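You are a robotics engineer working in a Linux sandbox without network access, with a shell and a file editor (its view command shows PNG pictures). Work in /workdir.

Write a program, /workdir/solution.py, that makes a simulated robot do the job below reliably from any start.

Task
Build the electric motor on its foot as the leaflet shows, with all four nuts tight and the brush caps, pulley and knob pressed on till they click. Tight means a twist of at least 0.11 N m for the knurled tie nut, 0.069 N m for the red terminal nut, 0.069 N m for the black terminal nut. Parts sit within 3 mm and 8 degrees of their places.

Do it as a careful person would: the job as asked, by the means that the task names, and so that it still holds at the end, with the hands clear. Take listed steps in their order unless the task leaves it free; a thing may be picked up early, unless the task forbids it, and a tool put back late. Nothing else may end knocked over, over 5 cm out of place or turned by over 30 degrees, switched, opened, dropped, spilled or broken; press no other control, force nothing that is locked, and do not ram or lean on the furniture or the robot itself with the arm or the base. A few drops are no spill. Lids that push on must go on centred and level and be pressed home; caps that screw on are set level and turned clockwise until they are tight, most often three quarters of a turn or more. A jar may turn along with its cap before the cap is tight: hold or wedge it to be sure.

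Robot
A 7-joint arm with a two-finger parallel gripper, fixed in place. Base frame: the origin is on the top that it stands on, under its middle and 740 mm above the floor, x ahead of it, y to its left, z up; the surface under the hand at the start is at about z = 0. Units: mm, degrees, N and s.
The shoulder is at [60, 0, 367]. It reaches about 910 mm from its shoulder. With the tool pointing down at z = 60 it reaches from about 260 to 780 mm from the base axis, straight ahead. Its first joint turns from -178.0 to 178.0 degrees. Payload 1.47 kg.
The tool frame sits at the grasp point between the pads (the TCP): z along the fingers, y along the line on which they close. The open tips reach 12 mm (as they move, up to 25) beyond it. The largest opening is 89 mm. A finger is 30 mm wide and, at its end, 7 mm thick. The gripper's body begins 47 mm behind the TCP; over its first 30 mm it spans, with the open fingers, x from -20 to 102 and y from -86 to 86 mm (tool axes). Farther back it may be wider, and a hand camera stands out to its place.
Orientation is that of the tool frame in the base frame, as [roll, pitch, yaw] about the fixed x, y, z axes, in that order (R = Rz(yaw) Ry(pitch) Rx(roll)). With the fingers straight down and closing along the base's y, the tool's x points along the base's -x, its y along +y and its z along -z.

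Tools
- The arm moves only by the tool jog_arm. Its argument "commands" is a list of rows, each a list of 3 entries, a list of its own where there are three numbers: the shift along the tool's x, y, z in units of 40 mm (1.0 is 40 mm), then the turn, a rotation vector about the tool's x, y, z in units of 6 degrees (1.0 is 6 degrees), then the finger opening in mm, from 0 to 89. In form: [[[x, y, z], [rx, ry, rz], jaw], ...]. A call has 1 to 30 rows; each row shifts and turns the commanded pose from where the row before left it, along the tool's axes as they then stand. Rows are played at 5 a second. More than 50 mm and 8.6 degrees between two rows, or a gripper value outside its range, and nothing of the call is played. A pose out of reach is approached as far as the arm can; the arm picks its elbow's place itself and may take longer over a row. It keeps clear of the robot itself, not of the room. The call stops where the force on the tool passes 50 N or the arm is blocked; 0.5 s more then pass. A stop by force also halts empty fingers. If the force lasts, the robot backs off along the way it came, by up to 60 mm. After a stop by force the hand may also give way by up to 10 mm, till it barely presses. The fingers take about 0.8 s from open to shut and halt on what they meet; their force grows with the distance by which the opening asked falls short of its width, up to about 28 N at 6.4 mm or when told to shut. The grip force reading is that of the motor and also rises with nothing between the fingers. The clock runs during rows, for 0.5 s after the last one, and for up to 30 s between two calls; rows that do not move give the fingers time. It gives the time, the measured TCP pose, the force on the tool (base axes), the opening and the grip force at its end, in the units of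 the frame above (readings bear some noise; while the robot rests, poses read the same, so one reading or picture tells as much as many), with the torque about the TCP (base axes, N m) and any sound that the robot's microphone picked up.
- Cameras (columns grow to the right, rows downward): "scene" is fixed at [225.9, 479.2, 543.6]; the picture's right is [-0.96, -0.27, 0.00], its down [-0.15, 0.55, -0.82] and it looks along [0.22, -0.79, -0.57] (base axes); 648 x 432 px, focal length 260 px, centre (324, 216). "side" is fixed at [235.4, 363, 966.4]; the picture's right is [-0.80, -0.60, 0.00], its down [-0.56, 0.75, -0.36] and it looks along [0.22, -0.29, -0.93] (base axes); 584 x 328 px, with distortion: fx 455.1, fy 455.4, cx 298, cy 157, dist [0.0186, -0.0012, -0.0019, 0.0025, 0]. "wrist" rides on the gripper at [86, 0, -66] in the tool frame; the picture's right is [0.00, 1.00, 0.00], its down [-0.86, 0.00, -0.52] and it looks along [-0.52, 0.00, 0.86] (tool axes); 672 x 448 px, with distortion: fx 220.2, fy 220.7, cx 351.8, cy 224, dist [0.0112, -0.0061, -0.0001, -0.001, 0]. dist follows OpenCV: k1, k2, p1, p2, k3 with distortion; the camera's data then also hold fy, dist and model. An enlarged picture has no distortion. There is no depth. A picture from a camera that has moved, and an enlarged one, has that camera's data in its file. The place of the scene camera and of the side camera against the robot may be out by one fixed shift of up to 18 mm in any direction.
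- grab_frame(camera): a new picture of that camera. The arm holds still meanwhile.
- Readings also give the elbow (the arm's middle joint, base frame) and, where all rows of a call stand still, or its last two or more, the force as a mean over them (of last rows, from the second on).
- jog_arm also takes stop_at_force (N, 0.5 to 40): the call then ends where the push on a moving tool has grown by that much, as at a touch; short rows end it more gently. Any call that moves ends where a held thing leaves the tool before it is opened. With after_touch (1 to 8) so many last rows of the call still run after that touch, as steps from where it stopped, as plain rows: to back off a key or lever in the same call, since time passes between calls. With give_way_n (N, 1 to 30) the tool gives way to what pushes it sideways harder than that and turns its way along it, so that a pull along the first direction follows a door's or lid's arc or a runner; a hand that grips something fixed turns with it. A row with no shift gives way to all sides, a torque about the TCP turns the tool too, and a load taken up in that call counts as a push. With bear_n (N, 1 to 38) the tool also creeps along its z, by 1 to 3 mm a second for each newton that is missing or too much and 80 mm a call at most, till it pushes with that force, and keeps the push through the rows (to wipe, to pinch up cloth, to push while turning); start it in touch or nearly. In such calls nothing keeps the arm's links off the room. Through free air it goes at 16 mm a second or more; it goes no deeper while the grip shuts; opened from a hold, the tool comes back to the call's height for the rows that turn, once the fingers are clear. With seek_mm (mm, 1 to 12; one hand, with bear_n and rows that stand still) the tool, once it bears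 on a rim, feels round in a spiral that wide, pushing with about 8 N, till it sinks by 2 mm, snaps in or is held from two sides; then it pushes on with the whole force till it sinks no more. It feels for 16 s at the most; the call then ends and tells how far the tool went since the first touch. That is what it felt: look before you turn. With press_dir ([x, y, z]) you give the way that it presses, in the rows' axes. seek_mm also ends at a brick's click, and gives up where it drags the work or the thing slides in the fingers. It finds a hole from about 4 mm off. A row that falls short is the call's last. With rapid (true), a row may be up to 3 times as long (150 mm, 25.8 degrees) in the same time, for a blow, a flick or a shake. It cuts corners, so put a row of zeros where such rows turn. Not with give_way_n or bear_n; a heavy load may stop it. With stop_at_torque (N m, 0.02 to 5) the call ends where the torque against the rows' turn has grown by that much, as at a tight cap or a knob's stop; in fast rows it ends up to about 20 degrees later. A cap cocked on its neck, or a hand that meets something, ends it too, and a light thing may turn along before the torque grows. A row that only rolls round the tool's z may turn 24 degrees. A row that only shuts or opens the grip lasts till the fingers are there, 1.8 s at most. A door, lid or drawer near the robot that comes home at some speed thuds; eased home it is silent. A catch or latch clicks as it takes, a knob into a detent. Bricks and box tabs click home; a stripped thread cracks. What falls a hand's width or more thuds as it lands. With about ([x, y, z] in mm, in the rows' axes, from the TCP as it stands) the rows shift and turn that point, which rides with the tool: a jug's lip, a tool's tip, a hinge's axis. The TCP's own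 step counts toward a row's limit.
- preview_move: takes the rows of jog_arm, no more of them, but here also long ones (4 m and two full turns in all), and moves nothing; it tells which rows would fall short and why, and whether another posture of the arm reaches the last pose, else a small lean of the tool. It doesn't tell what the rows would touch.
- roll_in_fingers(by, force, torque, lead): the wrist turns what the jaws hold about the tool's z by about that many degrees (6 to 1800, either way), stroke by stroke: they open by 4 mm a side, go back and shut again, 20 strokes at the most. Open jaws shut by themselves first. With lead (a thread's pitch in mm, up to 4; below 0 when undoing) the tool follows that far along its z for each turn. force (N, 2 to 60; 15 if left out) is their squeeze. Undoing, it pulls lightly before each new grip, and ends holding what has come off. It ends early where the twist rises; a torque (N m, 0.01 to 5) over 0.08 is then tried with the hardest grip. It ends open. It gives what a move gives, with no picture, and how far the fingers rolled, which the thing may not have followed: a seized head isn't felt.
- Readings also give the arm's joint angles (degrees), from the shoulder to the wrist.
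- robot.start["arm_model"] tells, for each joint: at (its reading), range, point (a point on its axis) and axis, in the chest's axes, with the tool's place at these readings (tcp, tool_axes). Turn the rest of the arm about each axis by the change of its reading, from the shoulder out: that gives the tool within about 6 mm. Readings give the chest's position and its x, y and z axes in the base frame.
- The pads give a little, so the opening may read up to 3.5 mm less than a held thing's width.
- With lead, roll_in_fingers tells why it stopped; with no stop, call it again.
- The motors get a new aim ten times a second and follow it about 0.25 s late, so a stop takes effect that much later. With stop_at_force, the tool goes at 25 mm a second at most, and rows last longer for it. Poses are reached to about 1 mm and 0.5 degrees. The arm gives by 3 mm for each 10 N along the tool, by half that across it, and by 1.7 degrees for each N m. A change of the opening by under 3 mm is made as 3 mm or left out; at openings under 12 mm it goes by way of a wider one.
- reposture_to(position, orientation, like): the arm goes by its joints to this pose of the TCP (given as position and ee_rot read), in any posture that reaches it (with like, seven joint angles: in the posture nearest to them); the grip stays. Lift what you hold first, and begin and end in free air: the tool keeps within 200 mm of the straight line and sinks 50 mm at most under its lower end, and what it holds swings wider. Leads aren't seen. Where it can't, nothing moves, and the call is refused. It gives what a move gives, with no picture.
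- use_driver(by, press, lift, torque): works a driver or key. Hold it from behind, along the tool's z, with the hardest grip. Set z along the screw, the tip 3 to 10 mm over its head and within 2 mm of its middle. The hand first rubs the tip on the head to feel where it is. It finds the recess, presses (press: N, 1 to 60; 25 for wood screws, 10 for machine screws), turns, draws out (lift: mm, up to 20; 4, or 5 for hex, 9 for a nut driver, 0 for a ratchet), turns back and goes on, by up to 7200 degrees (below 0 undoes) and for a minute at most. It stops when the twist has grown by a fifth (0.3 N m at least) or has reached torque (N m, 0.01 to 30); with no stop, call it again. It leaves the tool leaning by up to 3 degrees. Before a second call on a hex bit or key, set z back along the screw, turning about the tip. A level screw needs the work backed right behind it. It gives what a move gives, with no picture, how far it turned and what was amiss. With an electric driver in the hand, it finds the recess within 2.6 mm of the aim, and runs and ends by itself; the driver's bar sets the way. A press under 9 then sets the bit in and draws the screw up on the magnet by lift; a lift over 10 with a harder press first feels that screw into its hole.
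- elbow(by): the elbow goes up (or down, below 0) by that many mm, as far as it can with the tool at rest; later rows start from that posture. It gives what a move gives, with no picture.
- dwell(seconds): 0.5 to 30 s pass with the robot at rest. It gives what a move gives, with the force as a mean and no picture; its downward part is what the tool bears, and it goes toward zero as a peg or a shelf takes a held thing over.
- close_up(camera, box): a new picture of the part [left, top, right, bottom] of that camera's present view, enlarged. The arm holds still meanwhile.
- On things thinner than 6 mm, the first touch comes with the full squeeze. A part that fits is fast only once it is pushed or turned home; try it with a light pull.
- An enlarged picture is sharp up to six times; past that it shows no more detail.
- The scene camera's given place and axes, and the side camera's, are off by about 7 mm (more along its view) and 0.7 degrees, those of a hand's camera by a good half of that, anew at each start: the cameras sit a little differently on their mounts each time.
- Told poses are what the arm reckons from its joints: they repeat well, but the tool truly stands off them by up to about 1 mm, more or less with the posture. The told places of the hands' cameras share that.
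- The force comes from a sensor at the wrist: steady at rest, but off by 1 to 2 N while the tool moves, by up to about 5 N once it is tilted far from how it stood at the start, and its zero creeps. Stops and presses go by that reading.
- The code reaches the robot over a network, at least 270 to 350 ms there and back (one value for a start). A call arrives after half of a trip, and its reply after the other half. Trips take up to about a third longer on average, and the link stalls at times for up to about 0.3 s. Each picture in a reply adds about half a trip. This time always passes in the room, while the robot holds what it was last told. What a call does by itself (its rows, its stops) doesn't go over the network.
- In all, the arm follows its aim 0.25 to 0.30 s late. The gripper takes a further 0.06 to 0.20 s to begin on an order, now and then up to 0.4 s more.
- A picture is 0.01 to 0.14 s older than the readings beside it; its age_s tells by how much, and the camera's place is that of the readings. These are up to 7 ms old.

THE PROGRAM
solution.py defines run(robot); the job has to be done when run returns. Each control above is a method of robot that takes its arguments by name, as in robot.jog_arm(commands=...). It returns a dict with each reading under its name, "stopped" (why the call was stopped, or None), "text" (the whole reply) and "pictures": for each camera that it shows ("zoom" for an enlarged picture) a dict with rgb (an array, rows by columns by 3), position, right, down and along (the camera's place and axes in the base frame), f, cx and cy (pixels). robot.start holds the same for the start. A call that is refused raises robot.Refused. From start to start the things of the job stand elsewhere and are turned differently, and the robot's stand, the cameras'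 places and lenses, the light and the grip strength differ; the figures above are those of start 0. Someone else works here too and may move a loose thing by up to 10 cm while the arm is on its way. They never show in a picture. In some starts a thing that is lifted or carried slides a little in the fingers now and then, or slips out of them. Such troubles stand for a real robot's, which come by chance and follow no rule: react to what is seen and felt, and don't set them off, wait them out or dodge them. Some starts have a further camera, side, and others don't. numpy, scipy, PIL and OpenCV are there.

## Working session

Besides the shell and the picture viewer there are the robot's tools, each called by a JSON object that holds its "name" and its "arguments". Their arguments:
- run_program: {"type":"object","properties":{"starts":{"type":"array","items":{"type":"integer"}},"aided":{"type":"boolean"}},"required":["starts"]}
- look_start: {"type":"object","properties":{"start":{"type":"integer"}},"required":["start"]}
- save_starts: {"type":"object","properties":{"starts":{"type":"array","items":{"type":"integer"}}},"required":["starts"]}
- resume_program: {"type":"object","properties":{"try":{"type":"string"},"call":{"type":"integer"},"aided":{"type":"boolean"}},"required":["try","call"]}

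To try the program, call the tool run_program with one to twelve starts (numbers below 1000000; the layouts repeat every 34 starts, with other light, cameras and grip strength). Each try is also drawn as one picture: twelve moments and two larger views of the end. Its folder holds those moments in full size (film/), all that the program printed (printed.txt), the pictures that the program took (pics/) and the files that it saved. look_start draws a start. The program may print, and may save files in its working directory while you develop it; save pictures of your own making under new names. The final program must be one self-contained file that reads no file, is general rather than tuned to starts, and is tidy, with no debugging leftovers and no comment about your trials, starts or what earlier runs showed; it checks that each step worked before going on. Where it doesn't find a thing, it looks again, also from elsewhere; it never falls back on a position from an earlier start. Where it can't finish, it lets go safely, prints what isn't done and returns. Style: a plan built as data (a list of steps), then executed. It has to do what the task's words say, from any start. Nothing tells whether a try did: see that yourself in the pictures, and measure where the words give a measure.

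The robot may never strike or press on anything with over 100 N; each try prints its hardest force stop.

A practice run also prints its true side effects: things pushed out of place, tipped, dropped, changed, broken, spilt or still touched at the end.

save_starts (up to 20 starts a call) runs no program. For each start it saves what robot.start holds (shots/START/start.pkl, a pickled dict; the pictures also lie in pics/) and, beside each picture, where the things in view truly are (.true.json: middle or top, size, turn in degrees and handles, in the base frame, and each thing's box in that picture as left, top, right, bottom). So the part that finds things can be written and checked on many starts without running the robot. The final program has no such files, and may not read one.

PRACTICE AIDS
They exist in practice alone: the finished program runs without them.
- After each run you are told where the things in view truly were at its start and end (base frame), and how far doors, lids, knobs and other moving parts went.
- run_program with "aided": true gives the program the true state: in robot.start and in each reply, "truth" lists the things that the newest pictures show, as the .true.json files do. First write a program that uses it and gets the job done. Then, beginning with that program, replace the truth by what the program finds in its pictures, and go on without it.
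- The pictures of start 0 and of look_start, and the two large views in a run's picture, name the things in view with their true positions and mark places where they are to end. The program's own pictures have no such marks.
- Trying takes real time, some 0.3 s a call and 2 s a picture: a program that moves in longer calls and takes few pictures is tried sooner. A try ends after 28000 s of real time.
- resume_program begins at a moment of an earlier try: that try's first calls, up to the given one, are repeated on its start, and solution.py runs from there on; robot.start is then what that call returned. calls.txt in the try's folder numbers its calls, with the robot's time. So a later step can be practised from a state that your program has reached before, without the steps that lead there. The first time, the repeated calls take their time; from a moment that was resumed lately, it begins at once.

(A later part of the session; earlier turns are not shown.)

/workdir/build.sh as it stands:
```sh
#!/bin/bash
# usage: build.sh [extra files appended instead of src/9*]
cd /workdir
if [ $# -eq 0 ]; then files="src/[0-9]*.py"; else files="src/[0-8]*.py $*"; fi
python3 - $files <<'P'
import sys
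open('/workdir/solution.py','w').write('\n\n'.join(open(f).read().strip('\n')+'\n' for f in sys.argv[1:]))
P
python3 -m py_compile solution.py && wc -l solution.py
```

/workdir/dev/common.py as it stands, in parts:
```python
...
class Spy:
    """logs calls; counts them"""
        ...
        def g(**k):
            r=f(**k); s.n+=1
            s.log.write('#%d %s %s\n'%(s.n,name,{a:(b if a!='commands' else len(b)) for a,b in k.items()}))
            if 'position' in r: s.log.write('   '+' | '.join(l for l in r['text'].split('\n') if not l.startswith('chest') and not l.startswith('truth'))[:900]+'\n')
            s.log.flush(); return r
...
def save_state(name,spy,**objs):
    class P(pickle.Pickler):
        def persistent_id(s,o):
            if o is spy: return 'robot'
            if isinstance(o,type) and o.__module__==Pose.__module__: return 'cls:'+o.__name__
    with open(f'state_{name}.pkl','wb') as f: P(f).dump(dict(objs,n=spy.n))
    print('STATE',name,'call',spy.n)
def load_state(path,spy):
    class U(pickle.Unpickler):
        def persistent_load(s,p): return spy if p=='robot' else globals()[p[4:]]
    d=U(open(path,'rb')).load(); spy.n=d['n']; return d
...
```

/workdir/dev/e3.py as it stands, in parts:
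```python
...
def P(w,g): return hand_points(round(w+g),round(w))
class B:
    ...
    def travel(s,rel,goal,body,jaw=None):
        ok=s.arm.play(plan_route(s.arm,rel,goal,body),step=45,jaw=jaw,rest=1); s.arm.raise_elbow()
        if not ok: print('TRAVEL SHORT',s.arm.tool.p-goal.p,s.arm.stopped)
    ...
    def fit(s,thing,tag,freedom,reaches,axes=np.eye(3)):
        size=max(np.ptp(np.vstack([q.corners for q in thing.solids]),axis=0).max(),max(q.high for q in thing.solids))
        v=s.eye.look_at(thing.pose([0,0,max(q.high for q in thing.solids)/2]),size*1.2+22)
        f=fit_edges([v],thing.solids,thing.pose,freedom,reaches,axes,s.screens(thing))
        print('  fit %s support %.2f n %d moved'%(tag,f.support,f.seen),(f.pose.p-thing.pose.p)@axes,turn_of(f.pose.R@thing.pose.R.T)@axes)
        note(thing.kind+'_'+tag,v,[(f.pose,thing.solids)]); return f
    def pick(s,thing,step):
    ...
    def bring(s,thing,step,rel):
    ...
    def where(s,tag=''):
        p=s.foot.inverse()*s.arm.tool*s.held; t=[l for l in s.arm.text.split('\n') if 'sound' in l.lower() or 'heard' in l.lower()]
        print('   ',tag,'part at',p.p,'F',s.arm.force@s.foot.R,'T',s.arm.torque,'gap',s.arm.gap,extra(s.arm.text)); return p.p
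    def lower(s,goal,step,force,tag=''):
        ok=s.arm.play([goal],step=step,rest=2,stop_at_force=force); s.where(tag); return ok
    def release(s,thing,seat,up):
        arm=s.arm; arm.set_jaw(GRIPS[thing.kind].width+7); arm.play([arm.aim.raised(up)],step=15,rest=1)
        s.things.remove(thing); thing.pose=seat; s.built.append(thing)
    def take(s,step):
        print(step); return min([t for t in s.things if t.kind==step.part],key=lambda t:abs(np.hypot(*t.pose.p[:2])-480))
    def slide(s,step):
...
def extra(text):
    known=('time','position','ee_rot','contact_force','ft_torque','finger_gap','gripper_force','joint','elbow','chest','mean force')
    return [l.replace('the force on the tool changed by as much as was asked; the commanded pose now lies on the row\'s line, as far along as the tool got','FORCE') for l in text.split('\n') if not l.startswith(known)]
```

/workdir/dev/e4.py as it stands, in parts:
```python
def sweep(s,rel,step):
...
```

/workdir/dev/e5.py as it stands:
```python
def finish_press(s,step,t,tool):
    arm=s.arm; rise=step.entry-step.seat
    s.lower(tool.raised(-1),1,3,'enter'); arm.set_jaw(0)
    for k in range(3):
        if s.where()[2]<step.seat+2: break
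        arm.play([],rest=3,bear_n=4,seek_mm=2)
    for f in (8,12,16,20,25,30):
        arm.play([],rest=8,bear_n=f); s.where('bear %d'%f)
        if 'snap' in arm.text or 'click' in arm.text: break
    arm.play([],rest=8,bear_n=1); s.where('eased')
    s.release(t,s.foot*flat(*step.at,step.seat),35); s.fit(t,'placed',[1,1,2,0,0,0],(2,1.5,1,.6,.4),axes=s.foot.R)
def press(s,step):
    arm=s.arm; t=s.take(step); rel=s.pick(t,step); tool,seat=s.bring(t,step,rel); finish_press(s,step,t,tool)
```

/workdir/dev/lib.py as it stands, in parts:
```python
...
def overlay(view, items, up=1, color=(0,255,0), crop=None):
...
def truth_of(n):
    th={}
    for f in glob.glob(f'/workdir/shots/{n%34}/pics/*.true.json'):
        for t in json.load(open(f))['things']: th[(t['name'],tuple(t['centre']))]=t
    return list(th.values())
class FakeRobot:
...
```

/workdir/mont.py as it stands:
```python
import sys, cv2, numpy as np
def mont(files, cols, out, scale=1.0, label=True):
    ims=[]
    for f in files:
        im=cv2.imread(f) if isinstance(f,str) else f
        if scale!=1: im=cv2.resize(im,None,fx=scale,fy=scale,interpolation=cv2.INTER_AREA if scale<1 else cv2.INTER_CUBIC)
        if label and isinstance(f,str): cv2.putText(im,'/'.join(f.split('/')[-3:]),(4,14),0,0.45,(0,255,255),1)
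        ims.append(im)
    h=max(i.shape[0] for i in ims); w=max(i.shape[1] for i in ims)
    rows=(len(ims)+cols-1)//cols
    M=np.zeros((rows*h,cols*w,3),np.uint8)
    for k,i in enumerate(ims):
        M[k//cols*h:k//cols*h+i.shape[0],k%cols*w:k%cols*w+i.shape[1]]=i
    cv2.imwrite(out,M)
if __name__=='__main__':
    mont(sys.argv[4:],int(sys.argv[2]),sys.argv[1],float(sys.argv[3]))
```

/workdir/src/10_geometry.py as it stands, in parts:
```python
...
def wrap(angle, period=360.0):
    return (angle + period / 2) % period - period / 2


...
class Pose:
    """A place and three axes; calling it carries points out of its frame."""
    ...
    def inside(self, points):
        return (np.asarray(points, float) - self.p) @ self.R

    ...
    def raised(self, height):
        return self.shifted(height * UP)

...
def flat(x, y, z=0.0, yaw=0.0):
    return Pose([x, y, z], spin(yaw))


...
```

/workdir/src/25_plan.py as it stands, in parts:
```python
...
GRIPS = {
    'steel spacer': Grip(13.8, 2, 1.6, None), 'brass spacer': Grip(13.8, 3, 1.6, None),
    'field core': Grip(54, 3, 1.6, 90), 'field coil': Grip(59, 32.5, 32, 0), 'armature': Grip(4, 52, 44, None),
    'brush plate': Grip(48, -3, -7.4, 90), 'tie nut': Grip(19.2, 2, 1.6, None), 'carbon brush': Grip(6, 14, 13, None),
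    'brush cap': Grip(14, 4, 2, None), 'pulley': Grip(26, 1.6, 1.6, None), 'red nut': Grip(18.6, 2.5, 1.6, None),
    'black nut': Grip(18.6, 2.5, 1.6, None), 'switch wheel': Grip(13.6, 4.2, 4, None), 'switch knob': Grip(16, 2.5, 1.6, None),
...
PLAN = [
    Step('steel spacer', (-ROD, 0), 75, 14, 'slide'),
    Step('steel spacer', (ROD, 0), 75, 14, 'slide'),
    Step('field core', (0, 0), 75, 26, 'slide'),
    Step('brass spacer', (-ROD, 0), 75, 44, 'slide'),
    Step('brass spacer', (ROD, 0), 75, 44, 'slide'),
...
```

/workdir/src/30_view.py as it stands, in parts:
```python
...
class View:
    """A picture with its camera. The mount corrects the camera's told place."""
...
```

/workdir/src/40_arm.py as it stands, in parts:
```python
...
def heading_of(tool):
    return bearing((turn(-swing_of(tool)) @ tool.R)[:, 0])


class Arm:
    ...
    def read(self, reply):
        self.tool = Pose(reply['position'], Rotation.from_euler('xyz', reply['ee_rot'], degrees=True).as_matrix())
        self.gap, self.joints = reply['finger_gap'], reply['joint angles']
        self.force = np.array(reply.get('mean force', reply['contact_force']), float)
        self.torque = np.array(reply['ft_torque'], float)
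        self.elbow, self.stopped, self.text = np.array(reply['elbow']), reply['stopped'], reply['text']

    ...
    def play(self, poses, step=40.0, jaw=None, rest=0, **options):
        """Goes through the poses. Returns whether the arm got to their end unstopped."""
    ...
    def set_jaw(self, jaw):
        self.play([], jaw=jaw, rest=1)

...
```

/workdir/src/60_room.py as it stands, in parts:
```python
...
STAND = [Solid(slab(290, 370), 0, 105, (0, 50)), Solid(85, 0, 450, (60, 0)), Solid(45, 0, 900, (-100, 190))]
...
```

```bash
cd /workdir
cat > /tmp/a.py <<'E'
exec(open('/workdir/dev/lib.py').read())
for n in range(34):
    th=truth_of(n); s=pickle.load(open(f'/workdir/shots/{n}/start.pkl','rb'))
    near=[(t['name'],t['centre'][:2],round(np.hypot(t['centre'][0]-60,t['centre'][1]))) for t in th if np.hypot(t['centre'][0]-60,t['centre'][1])<225 or np.hypot(t['centre'][0]-60,t['centre'][1])>740]
    print(n,len(th),np.round(s['chest position']),list(s['pictures']),near)
E
python3 /tmp/a.py
```

```text
0 16 [  0.   0. 367.] ['scene', 'wrist', 'side'] [('brass spacer', [784.0, 182.0], 747), ('brush cap', [151.0, -48.0], 103)]
1 16 [ -0.  -0. 367.] ['scene', 'wrist', 'side'] [('steel spacer', [171.0, -52.0], 123), ('carbon brush', [201.0, -122.0], 186), ('carbon brush', [236.0, -107.0], 206)]
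2 16 [  0.   0. 367.] ['scene', 'wrist', 'side'] [('brush cap', [800.0, -171.0], 760)]
3 16 [ -0.   0. 367.] ['scene', 'wrist', 'side'] [('brass spacer', [456.0, 718.0], 820)]
4 16 [  0.   0. 367.] ['scene', 'wrist', 'side'] [('field coil', [257.0, 86.0], 215), ('teal motor pulley', [722.0, 381.0], 764)]
5 16 [  0.  -0. 367.] ['scene', 'wrist', 'side'] [('knurled tie nut', [277.0, -54.0], 224), ('brush cap', [166.0, -8.0], 106), ('red terminal nut', [264.0, 27.0], 206)]
6 16 [  0.  -0. 367.] ['scene', 'wrist', 'side'] [('brush cap', [697.0, 479.0], 797), ('brush cap', [719.0, 435.0], 790), ('teal motor pulley', [774.0, 242.0], 754)]
7 16 [ -0.  -0. 367.] ['scene', 'wrist', 'side'] [('brass spacer', [271.0, 70.0], 222), ('brass spacer', [273.0, -31.0], 215), ('teal motor pulley', [698.0, 410.0], 758)]
8 16 [ -0.  -0. 367.] ['scene', 'wrist', 'side'] [('field coil', [243.0, 68.0], 195), ('knurled tie nut', [781.0, 320.0], 789)]
9 16 [ -0.  -0. 367.] ['scene', 'wrist', 'side'] []
10 16 [ -0.   0. 367.] ['scene', 'wrist', 'side'] []
11 16 [ -0.   0. 367.] ['scene', 'wrist', 'side'] [('brass spacer', [231.0, 58.0], 181)]
12 16 [  0.  -0. 367.] ['scene', 'wrist', 'side'] [('steel spacer', [262.0, 38.0], 206)]
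13 16 [  0.   0. 367.] ['scene', 'wrist', 'side'] [('brass spacer', [208.0, 67.0], 162), ('motor armature', [211.0, 156.0], 217)]
14 16 [  0.   0. 367.] ['scene', 'wrist', 'side'] []
15 16 [ -0.   0. 367.] ['scene', 'wrist', 'side'] []
16 16 [ -0.   0. 367.] ['scene', 'wrist', 'side'] [('motor armature', [850.0, 231.0], 823), ('brush cap', [230.0, 23.0], 172)]
17 16 [ -0.  -0. 367.] ['scene', 'wrist', 'side'] [('motor armature', [796.0, 285.0], 789), ('copper switch wheel', [195.0, 32.0], 139), ('red terminal nut', [226.0, -25.0], 168)]
18 16 [  0.   0. 367.] ['scene', 'wrist', 'side'] [('brush cap', [774.0, 243.0], 754)]
19 16 [  0.  -0. 367.] ['scene', 'wrist', 'side'] [('brush cap', [719.0, 435.0], 790), ('teal motor pulley', [729.0, 328.0], 745), ('red terminal nut', [786.0, 273.0], 776)]
20 16 [  0.   0. 367.] ['scene', 'wrist', 'side'] [('brass spacer', [200.0, 167.0], 218)]
21 16 [  0.   0. 367.] ['scene', 'wrist', 'side'] []
22 16 [ -0.  -0. 367.] ['scene', 'wrist', 'side'] [('field coil', [226.0, 102.0], 195), ('copper switch wheel', [740.0, 462.0], 822), ('brush cap', [692.0, 438.0], 769)]
23 16 [  0.  -0. 367.] ['scene', 'wrist', 'side'] [('brass spacer', [172.0, 110.0], 157)]
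24 16 [  0.  -0. 367.] ['scene', 'wrist', 'side'] [('steel spacer', [229.0, 88.0], 191)]
25 16 [  0.   0. 367.] ['scene', 'wrist', 'side'] [('brass spacer', [837.0, 173.0], 796)]
26 16 [  0.  -0. 367.] ['scene', 'wrist', 'side'] [('motor armature', [844.0, 227.0], 816), ('cream switch knob', [658.0, 443.0], 744), ('red terminal nut', [225.0, 8.0], 165)]
27 16 [  0.  -0. 367.] ['scene', 'wrist', 'side'] [('motor armature', [203.0, -170.0], 222), ('knurled tie nut', [259.0, -768.0], 793), ('brush cap', [454.0, -714.0], 815), ('cream switch knob', [94.0, -191.0], 194)]
28 16 [  0.   0. 367.] ['scene', 'wrist', 'side'] [('steel spacer', [258.0, 98.0], 221), ('brass spacer', [417.0, 702.0], 788), ('copper switch wheel', [195.0, 121.0], 181)]
29 16 [  0.  -0. 367.] ['scene', 'wrist', 'side'] [('motor armature', [758.0, -439.0], 825), ('brush cap', [132.0, -163.0], 178)]
30 16 [  0.  -0. 367.] ['scene', 'wrist', 'side'] [('knurled tie nut', [691.0, 441.0], 770), ('brush cap', [788.0, 393.0], 827)]
31 16 [ -0.   0. 367.] ['scene', 'wrist', 'side'] [('field coil', [759.0, 355.0], 784), ('copper switch wheel', [196.0, -38.0], 141), ('red terminal nut', [242.0, 84.0], 200)]
32 16 [  0.   0. 367.] ['scene', 'wrist', 'side'] [('cream switch knob', [206.0, -88.0], 170)]
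33 16 [ -0.  -0. 367.] ['scene', 'wrist', 'side'] [('brass spacer', [206.0, -24.0], 148)]
```

```bash
cd /workdir; cat > /tmp/a.py <<'E'
exec(open('/workdir/dev/lib.py').read())
ims=[]
for n in (0,1,5,17,27,29,31,33):
    s=FakeRobot(n).start
    for cam in ('scene','side'):
        v=View(s['pictures'][cam]); im=overlay(v,[(Pose(),STAND[:1])],up=2,crop=(np.array([80,0,40.]),250))
        im=np.clip((im/255.)**.6*290,0,255).astype(np.uint8); cv2.putText(im,'%d %s'%(n,cam),(5,20),0,.7,(0,255,255),2); ims.append(cv2.resize(im,(500,500)))
cv2.imwrite('/workdir/v/a.png',np.vstack([np.hstack(ims[i:i+4]) for i in range(0,16,4)]))
E
python3 /tmp/a.py
```

```text
(no output)
```

View /workdir/v/a.png

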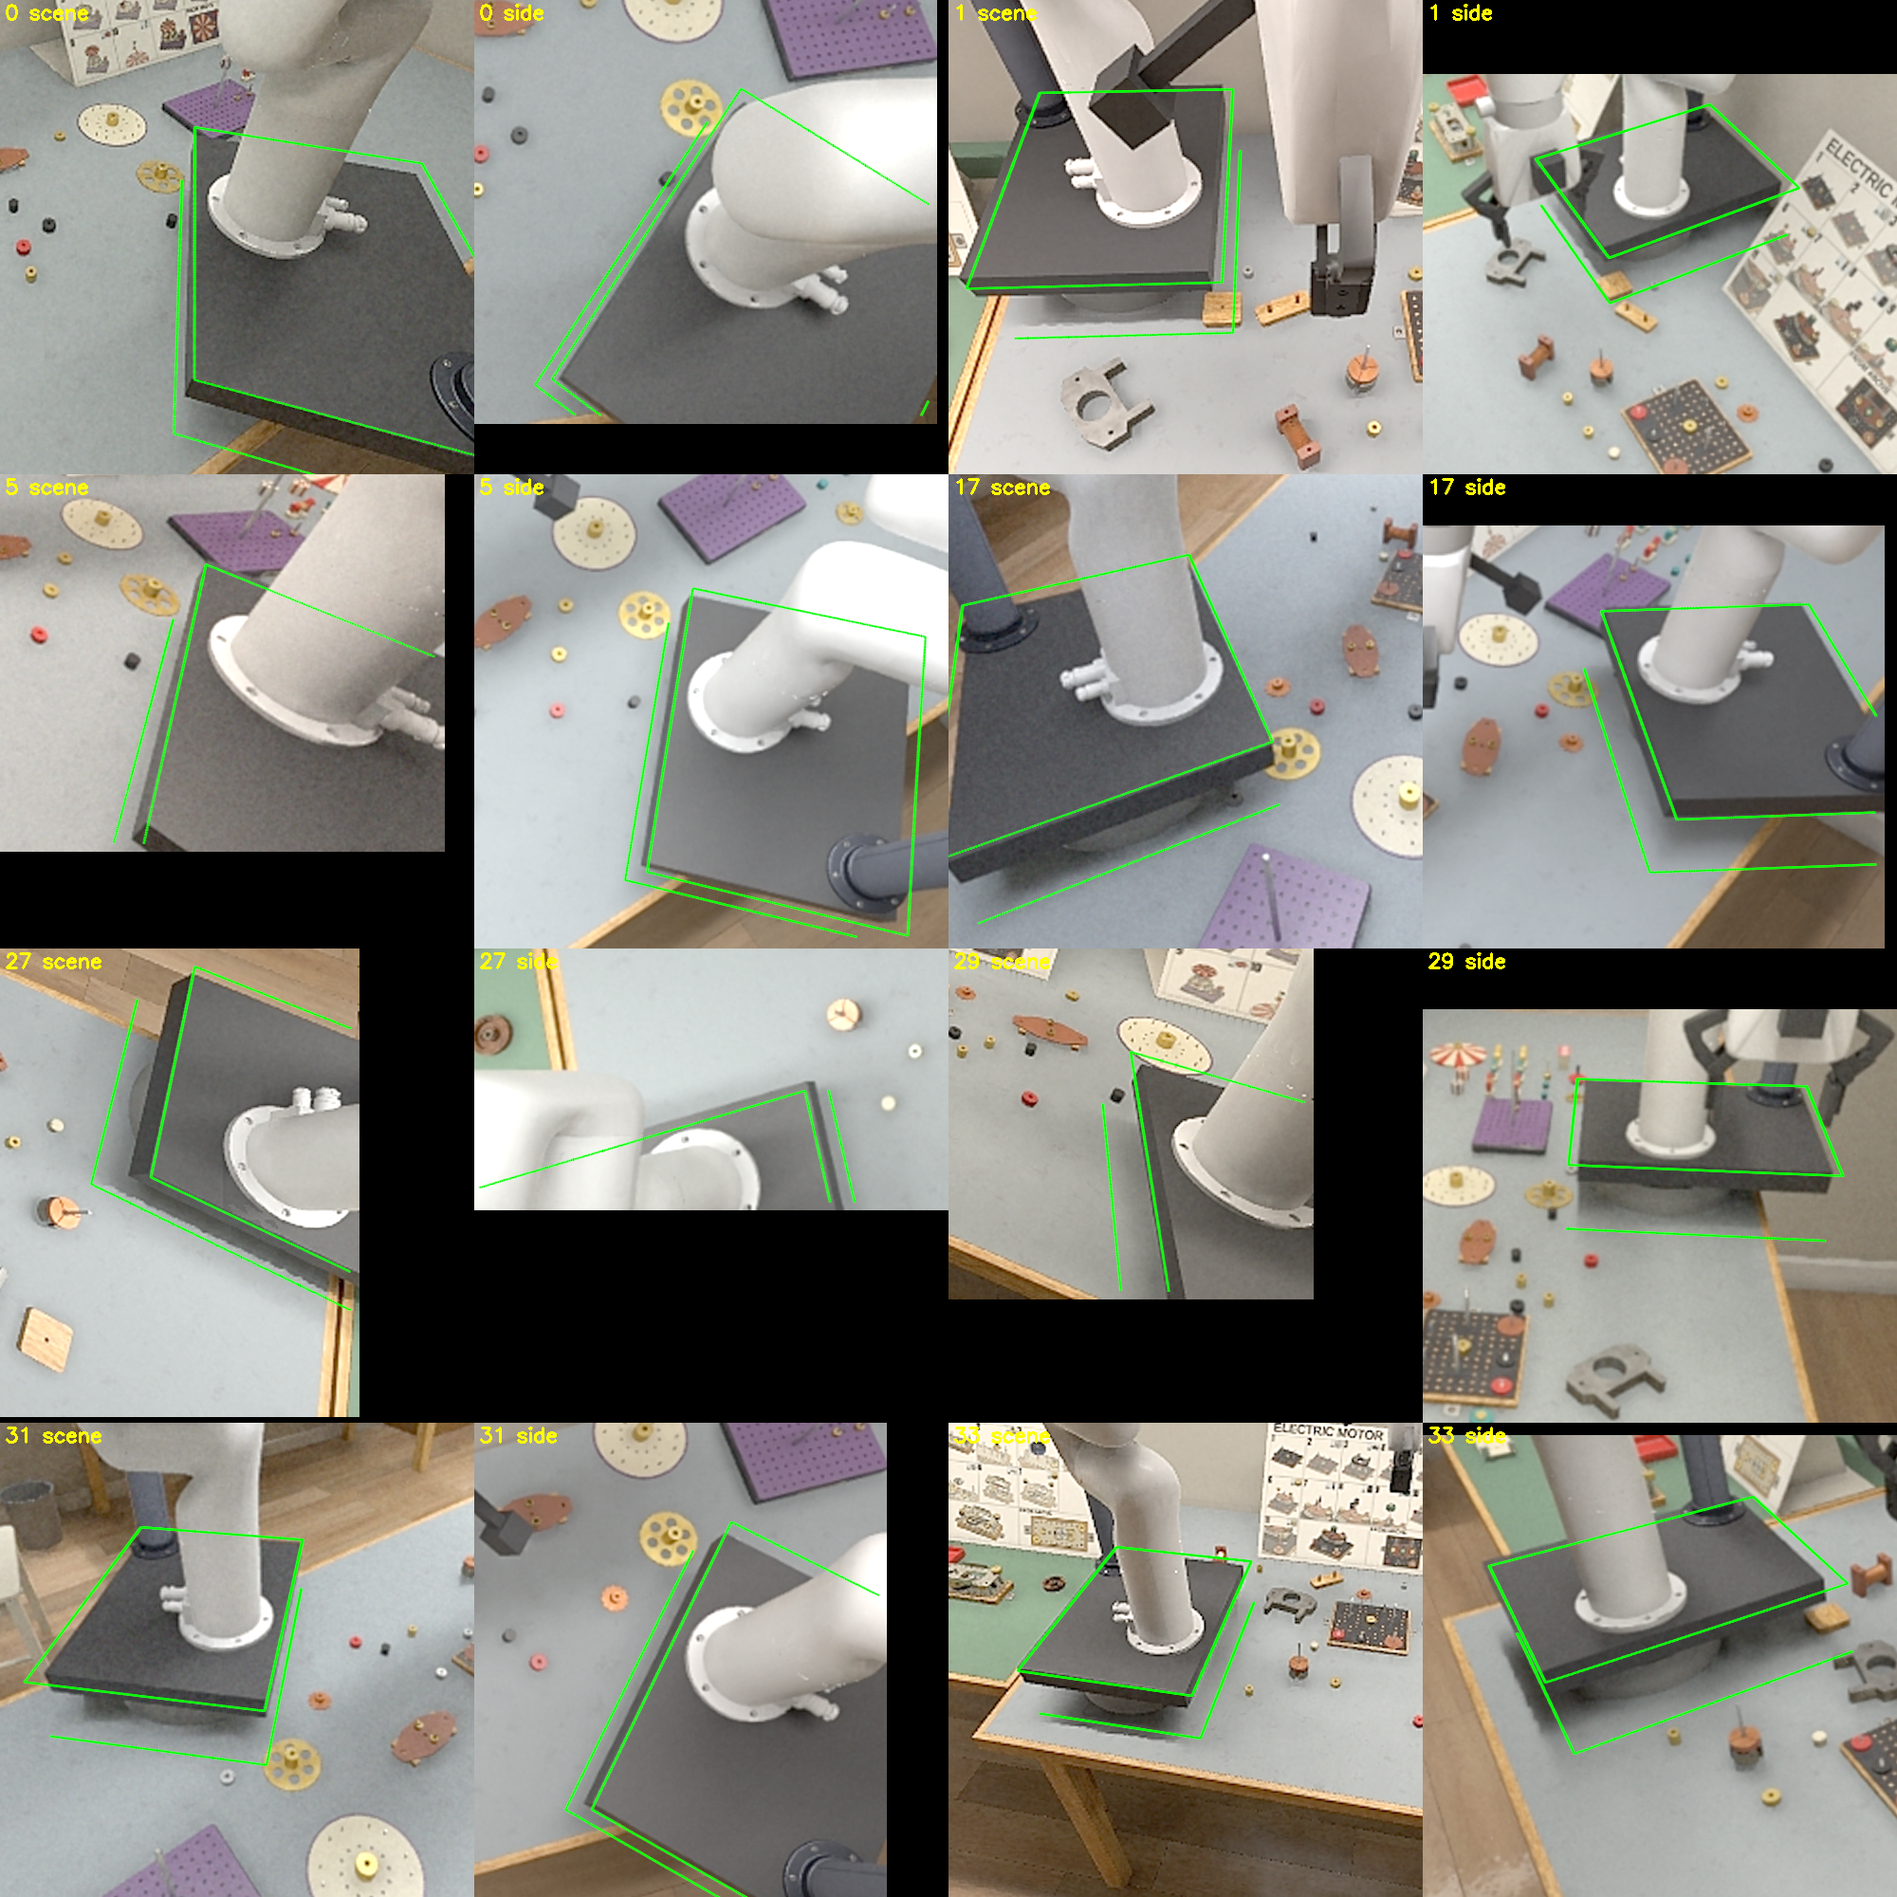

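```bash
cd /workdir
cat >> dev/e5.py <<'E'
def screw2(s,step,tq):
    arm=s.arm; g=GRIPS[step.part]; t=s.take(step); rel=s.pick(t,step); tool,seat=s.bring(t,step,rel); rise=step.entry-step.seat
    s.lower(tool.raised(-1),.8,3,'enter'); z=s.where()[2]
    hands=sweep(s,rel,step); arm.set_jaw(g.width+6); arm.play([arm.aim.raised(30)],rest=1); s.fit(type(t)(t.kind,seat.raised(z-step.seat)),'resting',[1,1,3,5,5,0],(2,1.5,1,.6,.4),axes=s.foot.R)
    s.travel(rel,hands[0].raised(20),P(g.width,6)); arm.play([hands[0]],step=5,rest=1); tight=0; total=0
    for i in range(45):
        arm.set_jaw(0); ok=arm.play(hands[1:][1::2] if not tight else hands[1:],stop_at_torque=tq); a=wrap(heading_of(hands[0])-heading_of(arm.tool)+90)%360-90; total+=a
        if arm.stopped or i%5==0: print('   stroke',i,round(a),round(total),arm.torque,arm.force,s.foot.inside(arm.tool.p)-s.foot.inside(hands[0].p),[e[:50] for e in extra(arm.text)])
        tight=tight+1 if arm.stopped else 0
        arm.set_jaw(g.width+6)
        if tight==2: break
        k=int(np.clip(round(a/5),0,len(hands)-1)); arm.play(hands[:k+1][::-1][1::2]+hands[:1],rest=1)
    s.hands=hands
    s.release(t,s.foot*flat(*step.at,step.seat),35); s.fit(t,'placed',[1,1,1,0,0,0],(1.5,1,.6,.4),axes=s.foot.R)
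E
cat > dev/r.py <<'E'
def run(robot):
    robot=Spy(robot); b=load_state('/workdir/runs/021_start0/state_14.pkl',robot)['b']; arm=b.arm; arm.read(robot.start); arm.aim=arm.tool
    b.built[-1].pose=b.built[-1].pose.raised(-2.5)
    for i in (15,16): screw2(b,PLAN[i],.12); save_state(str(i),robot,b=b)
    b.slide(PLAN[17]); save_state('17',robot,b=b); press(b,PLAN[18]); save_state('18',robot,b=b)
E
./build.sh dev/common.py dev/e3.py dev/e4.py dev/e5.py dev/r.py
```

```text
1074 solution.py
```

{"name": "resume_program", "arguments": {"try": "021_start0", "call": 525}}

```text
start 0: the program ran to its end; ended at 1537 s after 232 calls; force stops 0; side effects: none; picture: runs/022_start0/film.png
truly, at the start (base frame, mm): steel spacer middle [511.0, 187.0, 6.0], turned -116.0 degrees; brass spacer middle [315.0, 92.0, 8.0], turned 31.0 degrees; steel spacer middle [393.0, 292.0, 6.0], turned 119.0 degrees; brass spacer middle [784.0, 182.0, 8.0], turned 110.0 degrees; field core middle [627.0, 214.0, 9.0], turned -136.0 degrees; field coil middle [453.0, 221.0, 22.0], turned -155.0 degrees; motor armature middle [602.0, 372.0, 43.0], turned 165.0 degrees; brush plate middle [425.0, -96.0, 15.0], turned -143.0 degrees; copper switch wheel middle [635.0, 82.0, 6.0], turned 75.0 degrees; knurled tie nut middle [515.0, -57.0, 5.0], turned -95.0 degrees; knurled tie nut middle [343.0, -189.0, 5.0], turned -62.0 degrees; brush cap middle [370.0, -12.0, 8.0], turned 119.0 degrees; brush cap middle [151.0, -48.0, 8.0], turned -77.0 degrees; teal motor pulley middle [356.0, 206.0, 7.0], turned 145.0 degrees; cream switch knob middle [388.0, 243.0, 7.0], turned 17.0 degrees; red terminal nut middle [336.0, 53.0, 6.0], turned 26.0 degrees
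truly, at the end (base frame, mm): field core middle [502.0, 64.0, 35.0], turned -135.0 degrees; field coil middle [522.0, 44.0, 36.0], turned 45.0 degrees; motor armature middle [493.0, 73.0, 59.0], turned 133.0 degrees; brush plate middle [493.0, 73.0, 65.0], turned -135.0 degrees; copper switch wheel middle [635.0, 82.0, 6.0], turned 75.0 degrees; knurled tie nut middle [523.0, 102.0, 68.0], turned -106.0 degrees; knurled tie nut middle [463.0, 43.0, 68.0], turned -45.0 degrees; brush cap middle [502.0, 64.0, 74.0], turned 86.0 degrees; brush cap middle [151.0, -48.0, 8.0], turned -77.0 degrees; teal motor pulley middle [493.0, 73.0, 99.0], turned 114.0 degrees; cream switch knob middle [422.0, 76.0, 36.0], turned -9.0 degrees; red terminal nut middle [497.0, 151.0, 25.0], turned 88.0 degrees; black terminal nut middle [420.0, 170.0, 6.0], turned -15.0 degrees; brush plate rest middle [425.0, -96.0, 5.0], turned -143.0 degrees; brush block middle [711.0, 135.0, 6.0], turned -153.0 degrees; large gear middle [171.0, -143.0, 12.0], turned -135.0 degrees
 entry=38, seat=17, finish='slide')
  grasp cost 4.0 heading 290 lean 0 aside 0 placecost 4.0
TRAVEL SHORT [-6.1   2.8  46.94] None
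  fit hover support 0.57 n 239 moved [ 0.12 -0.47  0.  ] [0. 0. 0.]
  down False [-7.22  0.97 44.54] [0.4 0.4 0.6]
  gap 7.6 [0.42 0.42 0.65]
  fit closed support 0.55 n 230 moved [-0.05  0.36  0.  ] [0. 0. 0.]
  held [ 8.55  1.03 56.9 ] nominal [ 0.    0.   29.16]
  lifted 7.6 [0.34 0.34 0.69]
  fit lifted support 0.09 n 232 moved [0.25 0.01 0.91] [-0.   -1.96 -0.  ]
  fit above support 0.10 n 233 moved [-0.43  0.    0.93] [ 0.   1.3 -0. ]
  holes 4 [0.11 0.37] [0.02 0.03]
    near part at [ 47.77 -51.98  40.11] F [-0.64 -0.02  0.77] T [-0.1   0.08 -0.04] gap 7.6 []
    enter part at [ 47.41 -51.35  32.61] F [-0.77 -0.02  0.65] T [-0.13  0.08 -0.03] gap 7.6 []
    slide part at [ 47.41 -51.77  19.81] F [-0.73 -0.1   0.66] T [-0.13  0.08 -0.03] gap 7.6 []
    seat part at [ 47.84 -51.77  14.91] F [-0.67 -0.04  0.67] T [-0.12  0.09 -0.04] gap 7.6 []
  fit placed support 0.16 n 222 moved [-0.52 -0.3  -0.02] [0. 0. 0.]
STATE 17 call 731
Step(part='switch knob', at=(48.0, -52.0), entry=38, seat=29.5, finish='press')
  grasp cost 4.0 heading 20 lean 0 aside 0 placecost 4.0
  fit hover support 0.91 n 156 moved [-0.13 -0.57  0.  ] [0. 0. 0.]
  down True [0.83 0.07 0.51] [0.4 0.6 0.6]
  gap 15.9 [0.45 0.64 0.65]
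  fit closed support 0.86 n 127 moved [ 0.27 -0.18  0.  ] [0. 0. 0.]
  held [-0.05  0.09 27.5 ] nominal [ 0.    0.   27.49]
  lifted 15.9 [0.29 0.47 0.99]
  fit lifted support 0.94 n 126 moved [-1.3   0.08  0.56] [ 0.   -0.74 -0.  ]
  fit above support 0.91 n 126 moved [-1.09  0.1   0.41] [ 0.   -0.96 -0.  ]
  holes 1 [0.18 0.21] [0. 0.]
    enter part at [ 48.07 -52.06  30.39] F [-0.78 -0.07  1.4 ] T [-0.15  0.07 -0.02] gap 15.9 ['stopped in row 13: FORCE']
     part at [ 48.07 -52.06  30.39] F [-0.73 -0.1   1.12] T [-0.13  0.07 -0.03] gap 15.9 []
    bear 8 part at [ 47.86 -51.85  30.29] F [ 0.57 -0.78  7.56] T [-0.14  0.12 -0.03] gap 15.9 []
    bear 12 part at [ 47.5  -51.5   28.89] F [ 1.21 -1.27 11.04] T [-0.11  0.11 -0.03] gap 15.9 []
    bear 16 part at [ 47.22 -51.16  23.49] F [-0.11 -0.95 12.75] T [-0.12  0.12 -0.03] gap 15.6 []
    bear 20 part at [ 47.37 -51.37  21.89] F [ 1.08 -1.82 18.55] T [-0.12  0.18 -0.05] gap 15.6 ['heard: snap']
    eased part at [ 47.33 -51.41  21.79] F [-2.58  0.84  2.76] T [-0.09  0.09 -0.06] gap 15.6 []
  fit placed support 0.93 n 159 moved [0.38 0.21 0.14] [0. 0. 0.]
STATE 18 call 757
```

```bash
cd /workdir; cut -c1-200 runs/022_start0/printed.txt | grep -v "fit lifted\|fit above\|lifted\|down True" | head -70
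```

```text
Step(part='black nut', at=(-14.0, -52.0), entry=26, seat=19, finish='screw')
  grasp cost 1.3 heading 0 lean 0 aside 0 placecost 1.3
  fit hover support 0.63 n 160 moved [-0.03  0.4   0.  ] [0. 0. 0.]
  gap 20.0 [0.06 0.21 0.46]
  fit closed support 0.71 n 162 moved [0.04 0.09 0.  ] [0. 0. 0.]
  held [-0.19 -0.04 28.  ] nominal [ 0.   0.  27.5]
TRAVEL SHORT [-10.02  -6.46  -0.11] None
    enter part at [-19.53 -59.67  27.7 ] F [-0.28  0.03  0.26] T [-0.09  0.03 -0.05] gap 20.0 []
     part at [-19.53 -59.67  27.7 ] F [-0.28  0.03  0.26] T [-0.09  0.03 -0.05] gap 20.0 []
  aside 0 1336633100000000000000000000000000001336633100000000000
  aside 8 6666666666310000000000000000000000000000000000000000000
  aside -8 0000000000000000000000000000000003366666666666310000000
  sweep 65 (-8, 3)
  fit resting support 0.23 n 99 moved [ 0.31 -0.02 -0.66] [ 0.56  0.54 -0.  ]
   stroke 0 25 25 [-0.16  0.05 -0.12] [-1.4 -1.6  0.2] [-3.27 -0.6  -0.51] ['out of reach, approached as far as the arm can: ro', 'stopped in row 6: the torque grew by the amount as']
   stroke 2 25 77 [-0.15  0.03 -0.11] [-0.1 -0.2  0.4] [-3.41 -1.31  0.39] ['out of reach, approached as far as the arm can: ro', 'stopped in row 7: the torque grew by the amount as']
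   stroke 3 25 102 [-0.11  0.06 -0.08] [0.6 1.7 0.2] [-3.05 -1.1   0.49] ['out of reach, approached as far as the arm can: ro', 'stopped in row 6: the torque grew by the amount as']
  fit placed support 0.19 n 124 moved [ 0.32 -0.06 -0.01] [0. 0. 0.]
STATE 15 call 569
Step(part='red nut', at=(-58.0, -52.0), entry=26, seat=19, finish='screw')
  grasp cost 1.3 heading 340 lean 0 aside 0 placecost 1.3
  fit hover support 0.60 n 160 moved [0.31 0.12 0.  ] [0. 0. 0.]
  gap 20.0 [0.11 0.5  0.6 ]
  fit closed support 0.70 n 162 moved [-0.12  0.39  0.  ] [0. 0. 0.]
  held [-0.57  0.14 27.6 ] nominal [ 0.   0.  27.5]
  holes 12 [0.16 0.08] [0.08 0.05]
    enter part at [-57.9  -52.14  23.99] F [-0.42 -0.57  0.4 ] T [-0.16  0.   -0.02] gap 20.0 ['stopped in row 10: FORCE']
     part at [-57.9  -52.14  23.99] F [-0.42 -0.57  0.4 ] T [-0.16  0.   -0.02] gap 20.0 ['stopped in row 10: FORCE']
  aside 0 1336666666666666663100000000000000001336666666666666663
  aside 8 6666666666666666666661000000000000000000033666663331000
  aside -8 0000033666663331000000000000000000036666666666666666666
  sweep 85 (0, 3)
  fit resting support 0.76 n 55 moved [-0.06 -0.12  0.84] [1.08 1.44 0.  ]
   stroke 0 80 80 [-0.11 -0.06 -0.04] [-3.1 -0.4  1.4] [ 0.56 -0.05 -0.11] []
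   stroke 5 80 481 [-0.17  0.22 -0.03] [-1.8  0.6  0.6] [ 0.42 -0.05 -0.51] []
   stroke 10 80 880 [-0.12  0.03 -0.04] [-2.7  0.   1.7] [ 0.35  0.16 -0.11] []
   stroke 15 80 1280 [-0.11  0.09 -0.04] [0.3 0.6 0.6] [ 0.28  0.09 -0.01] []
   stroke 20 80 1681 [-0.12  0.09 -0.05] [ 0.4 -0.5  0.6] [ 0.28 -0.19 -0.11] []
   stroke 25 80 2081 [-0.1   0.09 -0.03] [0.2 0.6 0.7] [ 0.07 -0.12 -0.41] []
   stroke 26 76 2157 [-0.11  0.11 -0.16] [0.3 0.6 0.7] [ 0.35 -0.12  0.09] ['stopped in row 16: the torque grew by the amount a']
   stroke 27 7 2164 [ 0.    0.03 -0.17] [0.1 0.1 1.1] [-0.01  0.09 -0.21] ['stopped in row 3: the torque grew by the amount as']
  fit placed support 0.60 n 126 moved [ 0.15 -0.04  0.31] [0. 0. 0.]
STATE 16 call 706
Step(part='switch wheel', at=(48.0, -52.0), entry=38, seat=17, finish='slide')
  grasp cost 4.0 heading 290 lean 0 aside 0 placecost 4.0
TRAVEL SHORT [-6.1   2.8  46.94] None
  fit hover support 0.57 n 239 moved [ 0.12 -0.47  0.  ] [0. 0. 0.]
  down False [-7.22  0.97 44.54] [0.4 0.4 0.6]
  gap 7.6 [0.42 0.42 0.65]
  fit closed support 0.55 n 230 moved [-0.05  0.36  0.  ] [0. 0. 0.]
  held [ 8.55  1.03 56.9 ] nominal [ 0.    0.   29.16]
  holes 4 [0.11 0.37] [0.02 0.03]
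    near part at [ 47.77 -51.98  40.11] F [-0.64 -0.02  0.77] T [-0.1   0.08 -0.04] gap 7.6 []
    enter part at [ 47.41 -51.35  32.61] F [-0.77 -0.02  0.65] T [-0.13  0.08 -0.03] gap 7.6 []
    slide part at [ 47.41 -51.77  19.81] F [-0.73 -0.1   0.66] T [-0.13  0.08 -0.03] gap 7.6 []
    seat part at [ 47.84 -51.77  14.91] F [-0.67 -0.04  0.67] T [-0.12  0.09 -0.04] gap 7.6 []
  fit placed support 0.16 n 222 moved [-0.52 -0.3  -0.02] [0. 0. 0.]
STATE 17 call 731
Step(part='switch knob', at=(48.0, -52.0), entry=38, seat=29.5, finish='press')
  grasp cost 4.0 heading 20 lean 0 aside 0 placecost 4.0
  fit hover support 0.91 n 156 moved [-0.13 -0.57  0.  ] [0. 0. 0.]
  gap 15.9 [0.45 0.64 0.65]
  fit closed support 0.86 n 127 moved [ 0.27 -0.18  0.  ] [0. 0. 0.]
  held [-0.05  0.09 27.5 ] nominal [ 0.    0.   27.49]
  holes 1 [0.18 0.21] [0. 0.]
    enter part at [ 48.07 -52.06  30.39] F [-0.78 -0.07  1.4 ] T [-0.15  0.07 -0.02] gap 15.9 ['stopped in row 13: FORCE']
     part at [ 48.07 -52.06  30.39] F [-0.73 -0.1   1.12] T [-0.13  0.07 -0.03] gap 15.9 []
    bear 8 part at [ 47.86 -51.85  30.29] F [ 0.57 -0.78  7.56] T [-0.14  0.12 -0.03] gap 15.9 []
    bear 12 part at [ 47.5  -51.5   28.89] F [ 1.21 -1.27 11.04] T [-0.11  0.11 -0.03] gap 15.9 []
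    bear 16 part at [ 47.22 -51.16  23.49] F [-0.11 -0.95 12.75] T [-0.12  0.12 -0.03] gap 15.6 []
```

```bash
cd /workdir; grep -n -B3 "out of reach\|fall\|short" runs/022_start0/calls_full.txt | cut -c1-720 | head -24; echo; sed -n '/#71[0-4]/,+1p' runs/022_start0/calls_full.txt | cut -c1-620; python3 mont.py v/a.png 4 .7 runs/022_start0/o/*.jpg
```

```text
1-#526 jog_arm {'commands': 16}
2-   time: 1038.3 | position: [312.1, 7.5, 62.8] | ee_rot: [179.9, 0.0, 0.0] | contact_force: [0.2, 0.3, 0.3] | ft_torque: [-0.08, 0.03, -0.04] | finger_gap: 32.8 | gripper_force: 0.1 | joint angles: [-143.0, -27.4, 131.0, 150.2, -117.3, -22.9, 110.8] | elbow: [216.2, 68.1, 610.9] | joints allow a turn about the tool's z of: [80.0, -350.0]
3-#527 elbow {'by': 49}
4:   time: 1039.5 | position: [313.0, 7.6, 62.8] | ee_rot: [180.0, -0.1, -0.1] | contact_force: [0.2, 0.2, 0.3] | ft_torque: [-0.08, 0.03, -0.04] | finger_gap: 32.8 | gripper_force: 0.0 | joint angles: [-149.4, -25.3, 138.4, 148.3, -125.5, -20.3, 119.2] | elbow: [216.0, 51.7, 615.2] | out of reach, approached as far as the arm can: row 1
--
16-   time: 1048.2 | position: [313.3, 7.3, 57.7] | ee_rot: [179.9, 0.0, 0.0] | contact_force: [0.2, 0.2, 0.3] | mean force: [-0.26, 0.02, 0.85] | ft_torque: [-0.08, 0.04, -0.04] | finger_gap: 20.0 | gripper_force: 28.2 | joint angles: [-143.8, -28.4, 131.7, 150.6, -113.8, -22.8, 107.2] | elbow: [220.1, 69.1, 608.1] | joints allow a turn about the tool's z of: [80.0, -350.0]
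17-#535 close_up {'camera': 'wrist', 'box': [295.77, 230.55, 407.77, 305.22]}
18-#536 jog_arm {'commands': 10}
19:   time: 1051.9 | position: [456.5, 113.0, 66.9] | ee_rot: [179.7, 0.1, -42.1] | contact_force: [0.1, 0.3, 0.1] | ft_torque: [-0.1, 0.03, -0.05] | finger_gap: 20.0 | gripper_force: 27.7 | joint angles: [-114.0, -81.6, 102.7, 113.7, -93.1, -75.2, 175.7] | elbow: [224.8, 245.9, 398.0] | out of reach, approached as far as the arm can: row 9 (row 9: joint 7 at its end (1 is at the shoulder); short by 12.0 mm and 3.0 degrees) | joints allow a turn about the tool's z of: [0.0, -360.0]
20-#537 elbow {'by': 230}
21:   time: 1053.0 | position: [456.4, 113.0, 67.8] | ee_rot: [179.7, 0.2, -42.1] | contact_force: [0.2, 0.1, 0.0] | ft_torque: [-0.07, 0.03, -0.04] | finger_gap: 20.0 | gripper_force: 27.7 | joint angles: [-114.0, -81.5, 102.7, 113.7, -93.2, -75.2, 175.8] | elbow: [225.0, 245.0, 399.1] | out of reach, approached as far as the arm can: row 1
22-#538 jog_arm {'commands': 4}
23:   time: 1054.1 | position: [457.5, 113.4, 66.6] | ee_rot: [-179.9, -0.1, -42.1] | contact_force: [0.1, 0.2, 0.1] | ft_torque: [-0.08, 0.03, -0.04] | finger_gap: 20.0 | gripper_force: 28.2 | joint angles: [-113.5, -83.2, 101.7, 114.0, -91.4, -76.5, 175.4] | elbow: [224.0, 246.9, 391.1] | out of reach, approached as far as the arm can: row 1 (row 1: joint 7 at its end (1 is at the shoulder); short by 3.0 mm and 1.0 degrees) | joints allow a turn about the tool's z of: [0.0, -350.0]
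24-#539 jog_arm {'commands': 3}
25:   time: 1055.1 | position: [457.4, 113.3, 66.5] | ee_rot: [-179.9, 0.0, -42.1] | contact_force: [0.1, 0.2, 0.2] | ft_torque: [-0.09, 0.03, -0.05] | finger_gap: 20.0 | gripper_force: 28.3 | joint angles: [-113.6, -83.2, 101.7, 114.0, -91.4, -76.5, 175.4] | elbow: [224.0, 246.9, 391.1] | out of reach, approached as far as the arm can: row 1 (row 1: joint 7 at its end (1 is at the shoulder); short by 8.0 mm and 2.0 degrees) | joints allow a turn about the tool's z of: [0.0, -350.0]
26-#540 jog_arm {'commands': 3}
27:   time: 1056.1 | position: [457.4, 113.3, 66.5] | ee_rot: [-179.9, 0.0, -42.1] | contact_force: [0.1, 0.2, 0.2] | ft_torque: [-0.09, 0.02, -0.04] | finger_gap: 20.0 | gripper_force: 27.5 | joint angles: [-113.6, -83.2, 101.7, 114.0, -91.4, -76.5, 175.4] | elbow: [224.0, 246.9, 391.1] | out of reach, approached as far as the arm can: row 1 (row 1: joint 7 at its end (1 is at the shoulder); short by 8.0 mm and 2.0 degrees) | joints allow a turn about the tool's z of: [0.0, -350.0]
28-#541 jog_arm {'commands': 3}
29:   time: 1057.2 | position: [457.4, 113.3, 66.5] | ee_rot: [-179.9, 0.0, -42.1] | contact_force: [0.0, 0.2, 0.2] | ft_torque: [-0.09, 0.01, -0.04] | finger_gap: 20.0 | gripper_force: 27.3 | joint angles: [-113.6, -83.2, 101.7, 114.0, -91.4, -76.5, 175.4] | elbow: [224.0, 246.9, 391.1] | out of reach, approached as far as the arm can: row 1 (row 1: joint 7 at its end (1 is at the shoulder); short by 8.0 mm and 2.0 degrees) | joints allow a turn about the tool's z of: [0.0, -350.0]
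--
36-#546 jog_arm {'commands': 1}
37-   time: 1068.4 | position: [464.2, 128.3, 55.6] | ee_rot: [-178.3, -0.5, -40.7] | contact_force: [0.1, 0.2, 0.3] | mean force: [0.2, 0.21, 0.31] | ft_torque: [-0.09, 0.03, -0.05] | finger_gap: 24.4 | gripper_force: 0.0 | joint angles: [-113.6, -81.1, 104.8, 112.7, -91.0, -72.6, 175.3] | elbow: [223.0, 246.8, 398.9] | joints allow a turn about the tool's z of: [0.0, -350.0]
38-#547 jog_arm {'commands': 2}
39:   time: 1069.4 | position: [463.1, 129.4, 76.3] | ee_rot: [-178.3, -0.5, -40.1] | contact_force: [0.1, 0.2, 0.4] | ft_torque: [-0.08, 0.03, -0.05] | finger_gap: 24.4 | gripper_force: 0.0 | joint angles: [-112.8, -79.5, 102.6, 113.3, -93.2, -73.9, 175.5] | elbow: [219.9, 248.0, 408.9] | out of reach, approached as far as the arm can: row 1 (row 1: joint 7 at its end (1 is at the shoulder); short by 9.0 mm and 1.0 degrees) | joints allow a turn about the tool's z of: [0.0, -360.0]

#710 jog_arm {'commands': 3}
   time: 1463.9 | position: [628.4, 84.0, 88.5] | ee_rot: [179.8, -0.1, 8.9] | contact_force: [0.1, 0.1, 0.7] | ft_torque: [-0.07, 0.04, -0.04] | finger_gap: 27.6 | gripper_force: 0.1 | joint angles: [-162.6, -91.3, 98.0, 24.0, -96.9, -85.4, 164.7] | elbow: [355.1, 38.0, 352.9] | out of reach, approached as far as the arm can: row 1 (row 1: the arm is stretched; short by 12.0 mm and 1.0 degrees) | joints allow a turn about the tool's z of: [10.0, -340.0]
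#711 jog_arm {'commands': 13, 'stop_at_force': 6}
   time: 1465.6 | position: [627.9, 82.5, 73.7] | ee_rot: [179.9, -0.1, 7.8] | contact_force: [0.4, 0.4, 0.6] | ft_torque: [-0.11, 0.07, -0.04] | finger_gap: 27.6 | gripper_force: 0.0 | joint angles: [-162.7, -93.3, 94.7, 23.8, -93.1, -85.0, 165.7] | elbow: [355.1, 37.0, 346.2] | out of reach, approached as far as the arm can: row 4 (row 4: the arm is stretched; short by 6.0 mm and 0.0 degrees) | joints allow a turn about the tool's z of: [10.0, -340.0]
#712 jog_arm {'commands': 3}
   time: 1466.6 | position: [627.7, 82.1, 64.1] | ee_rot: [179.9, -0.1, 7.3] | contact_force: [0.5, 0.4, 0.7] | ft_torque: [-0.11, 0.1, -0.04] | finger_gap: 27.6 | gripper_force: 0.1 | joint angles: [-161.0, -94.1, 94.3, 27.6, -92.0, -84.2, 164.1] | elbow: [353.2, 46.2, 341.9] | out of reach, approached as far as the arm can: row 1 (row 1: the arm is stretched; short by 20.0 mm and 1.0 degrees) | joints allow a turn about the tool's z of: [10.0, -340.0]
#713 jog_arm {'commands': 3}
   time: 1467.6 | position: [627.0, 82.3, 59.7] | ee_rot: [-179.6, -0.1, 6.8] | contact_force: [0.5, 0.4, 0.7] | ft_torque: [-0.1, 0.08, -0.04] | finger_gap: 27.6 | gripper_force: 0.1 | joint angles: [-161.3, -94.5, 94.5, 27.4, -91.5, -83.9, 164.4] | elbow: [353.1, 44.0, 339.9] | out of reach, approached as far as the arm can: row 1 (row 1: the arm is stretched; short by 18.0 mm and 1.0 degrees) | joints allow a turn about the tool's z of: [10.0, -340.0]
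#714 jog_arm {'commands': 3}
   time: 1468.7 | position: [626.3, 81.9, 56.9] | ee_rot: [-179.6, 0.0, 6.8] | contact_force: [0.5, 0.6, 0.8] | ft_torque: [-0.13, 0.08, -0.04] | finger_gap: 27.6 | gripper_force: 0.0 | joint angles: [-161.3, -94.8, 94.5, 27.3, -91.4, -83.8, 164.4] | elbow: [353.1, 44.1, 338.9] | out of reach, approached as far as the arm can: row 1 (row 1: the arm is stretched; short by 16.0 mm and 1.0 degrees) | joints allow a turn about the tool's z of: [10.0, -340.0]
```

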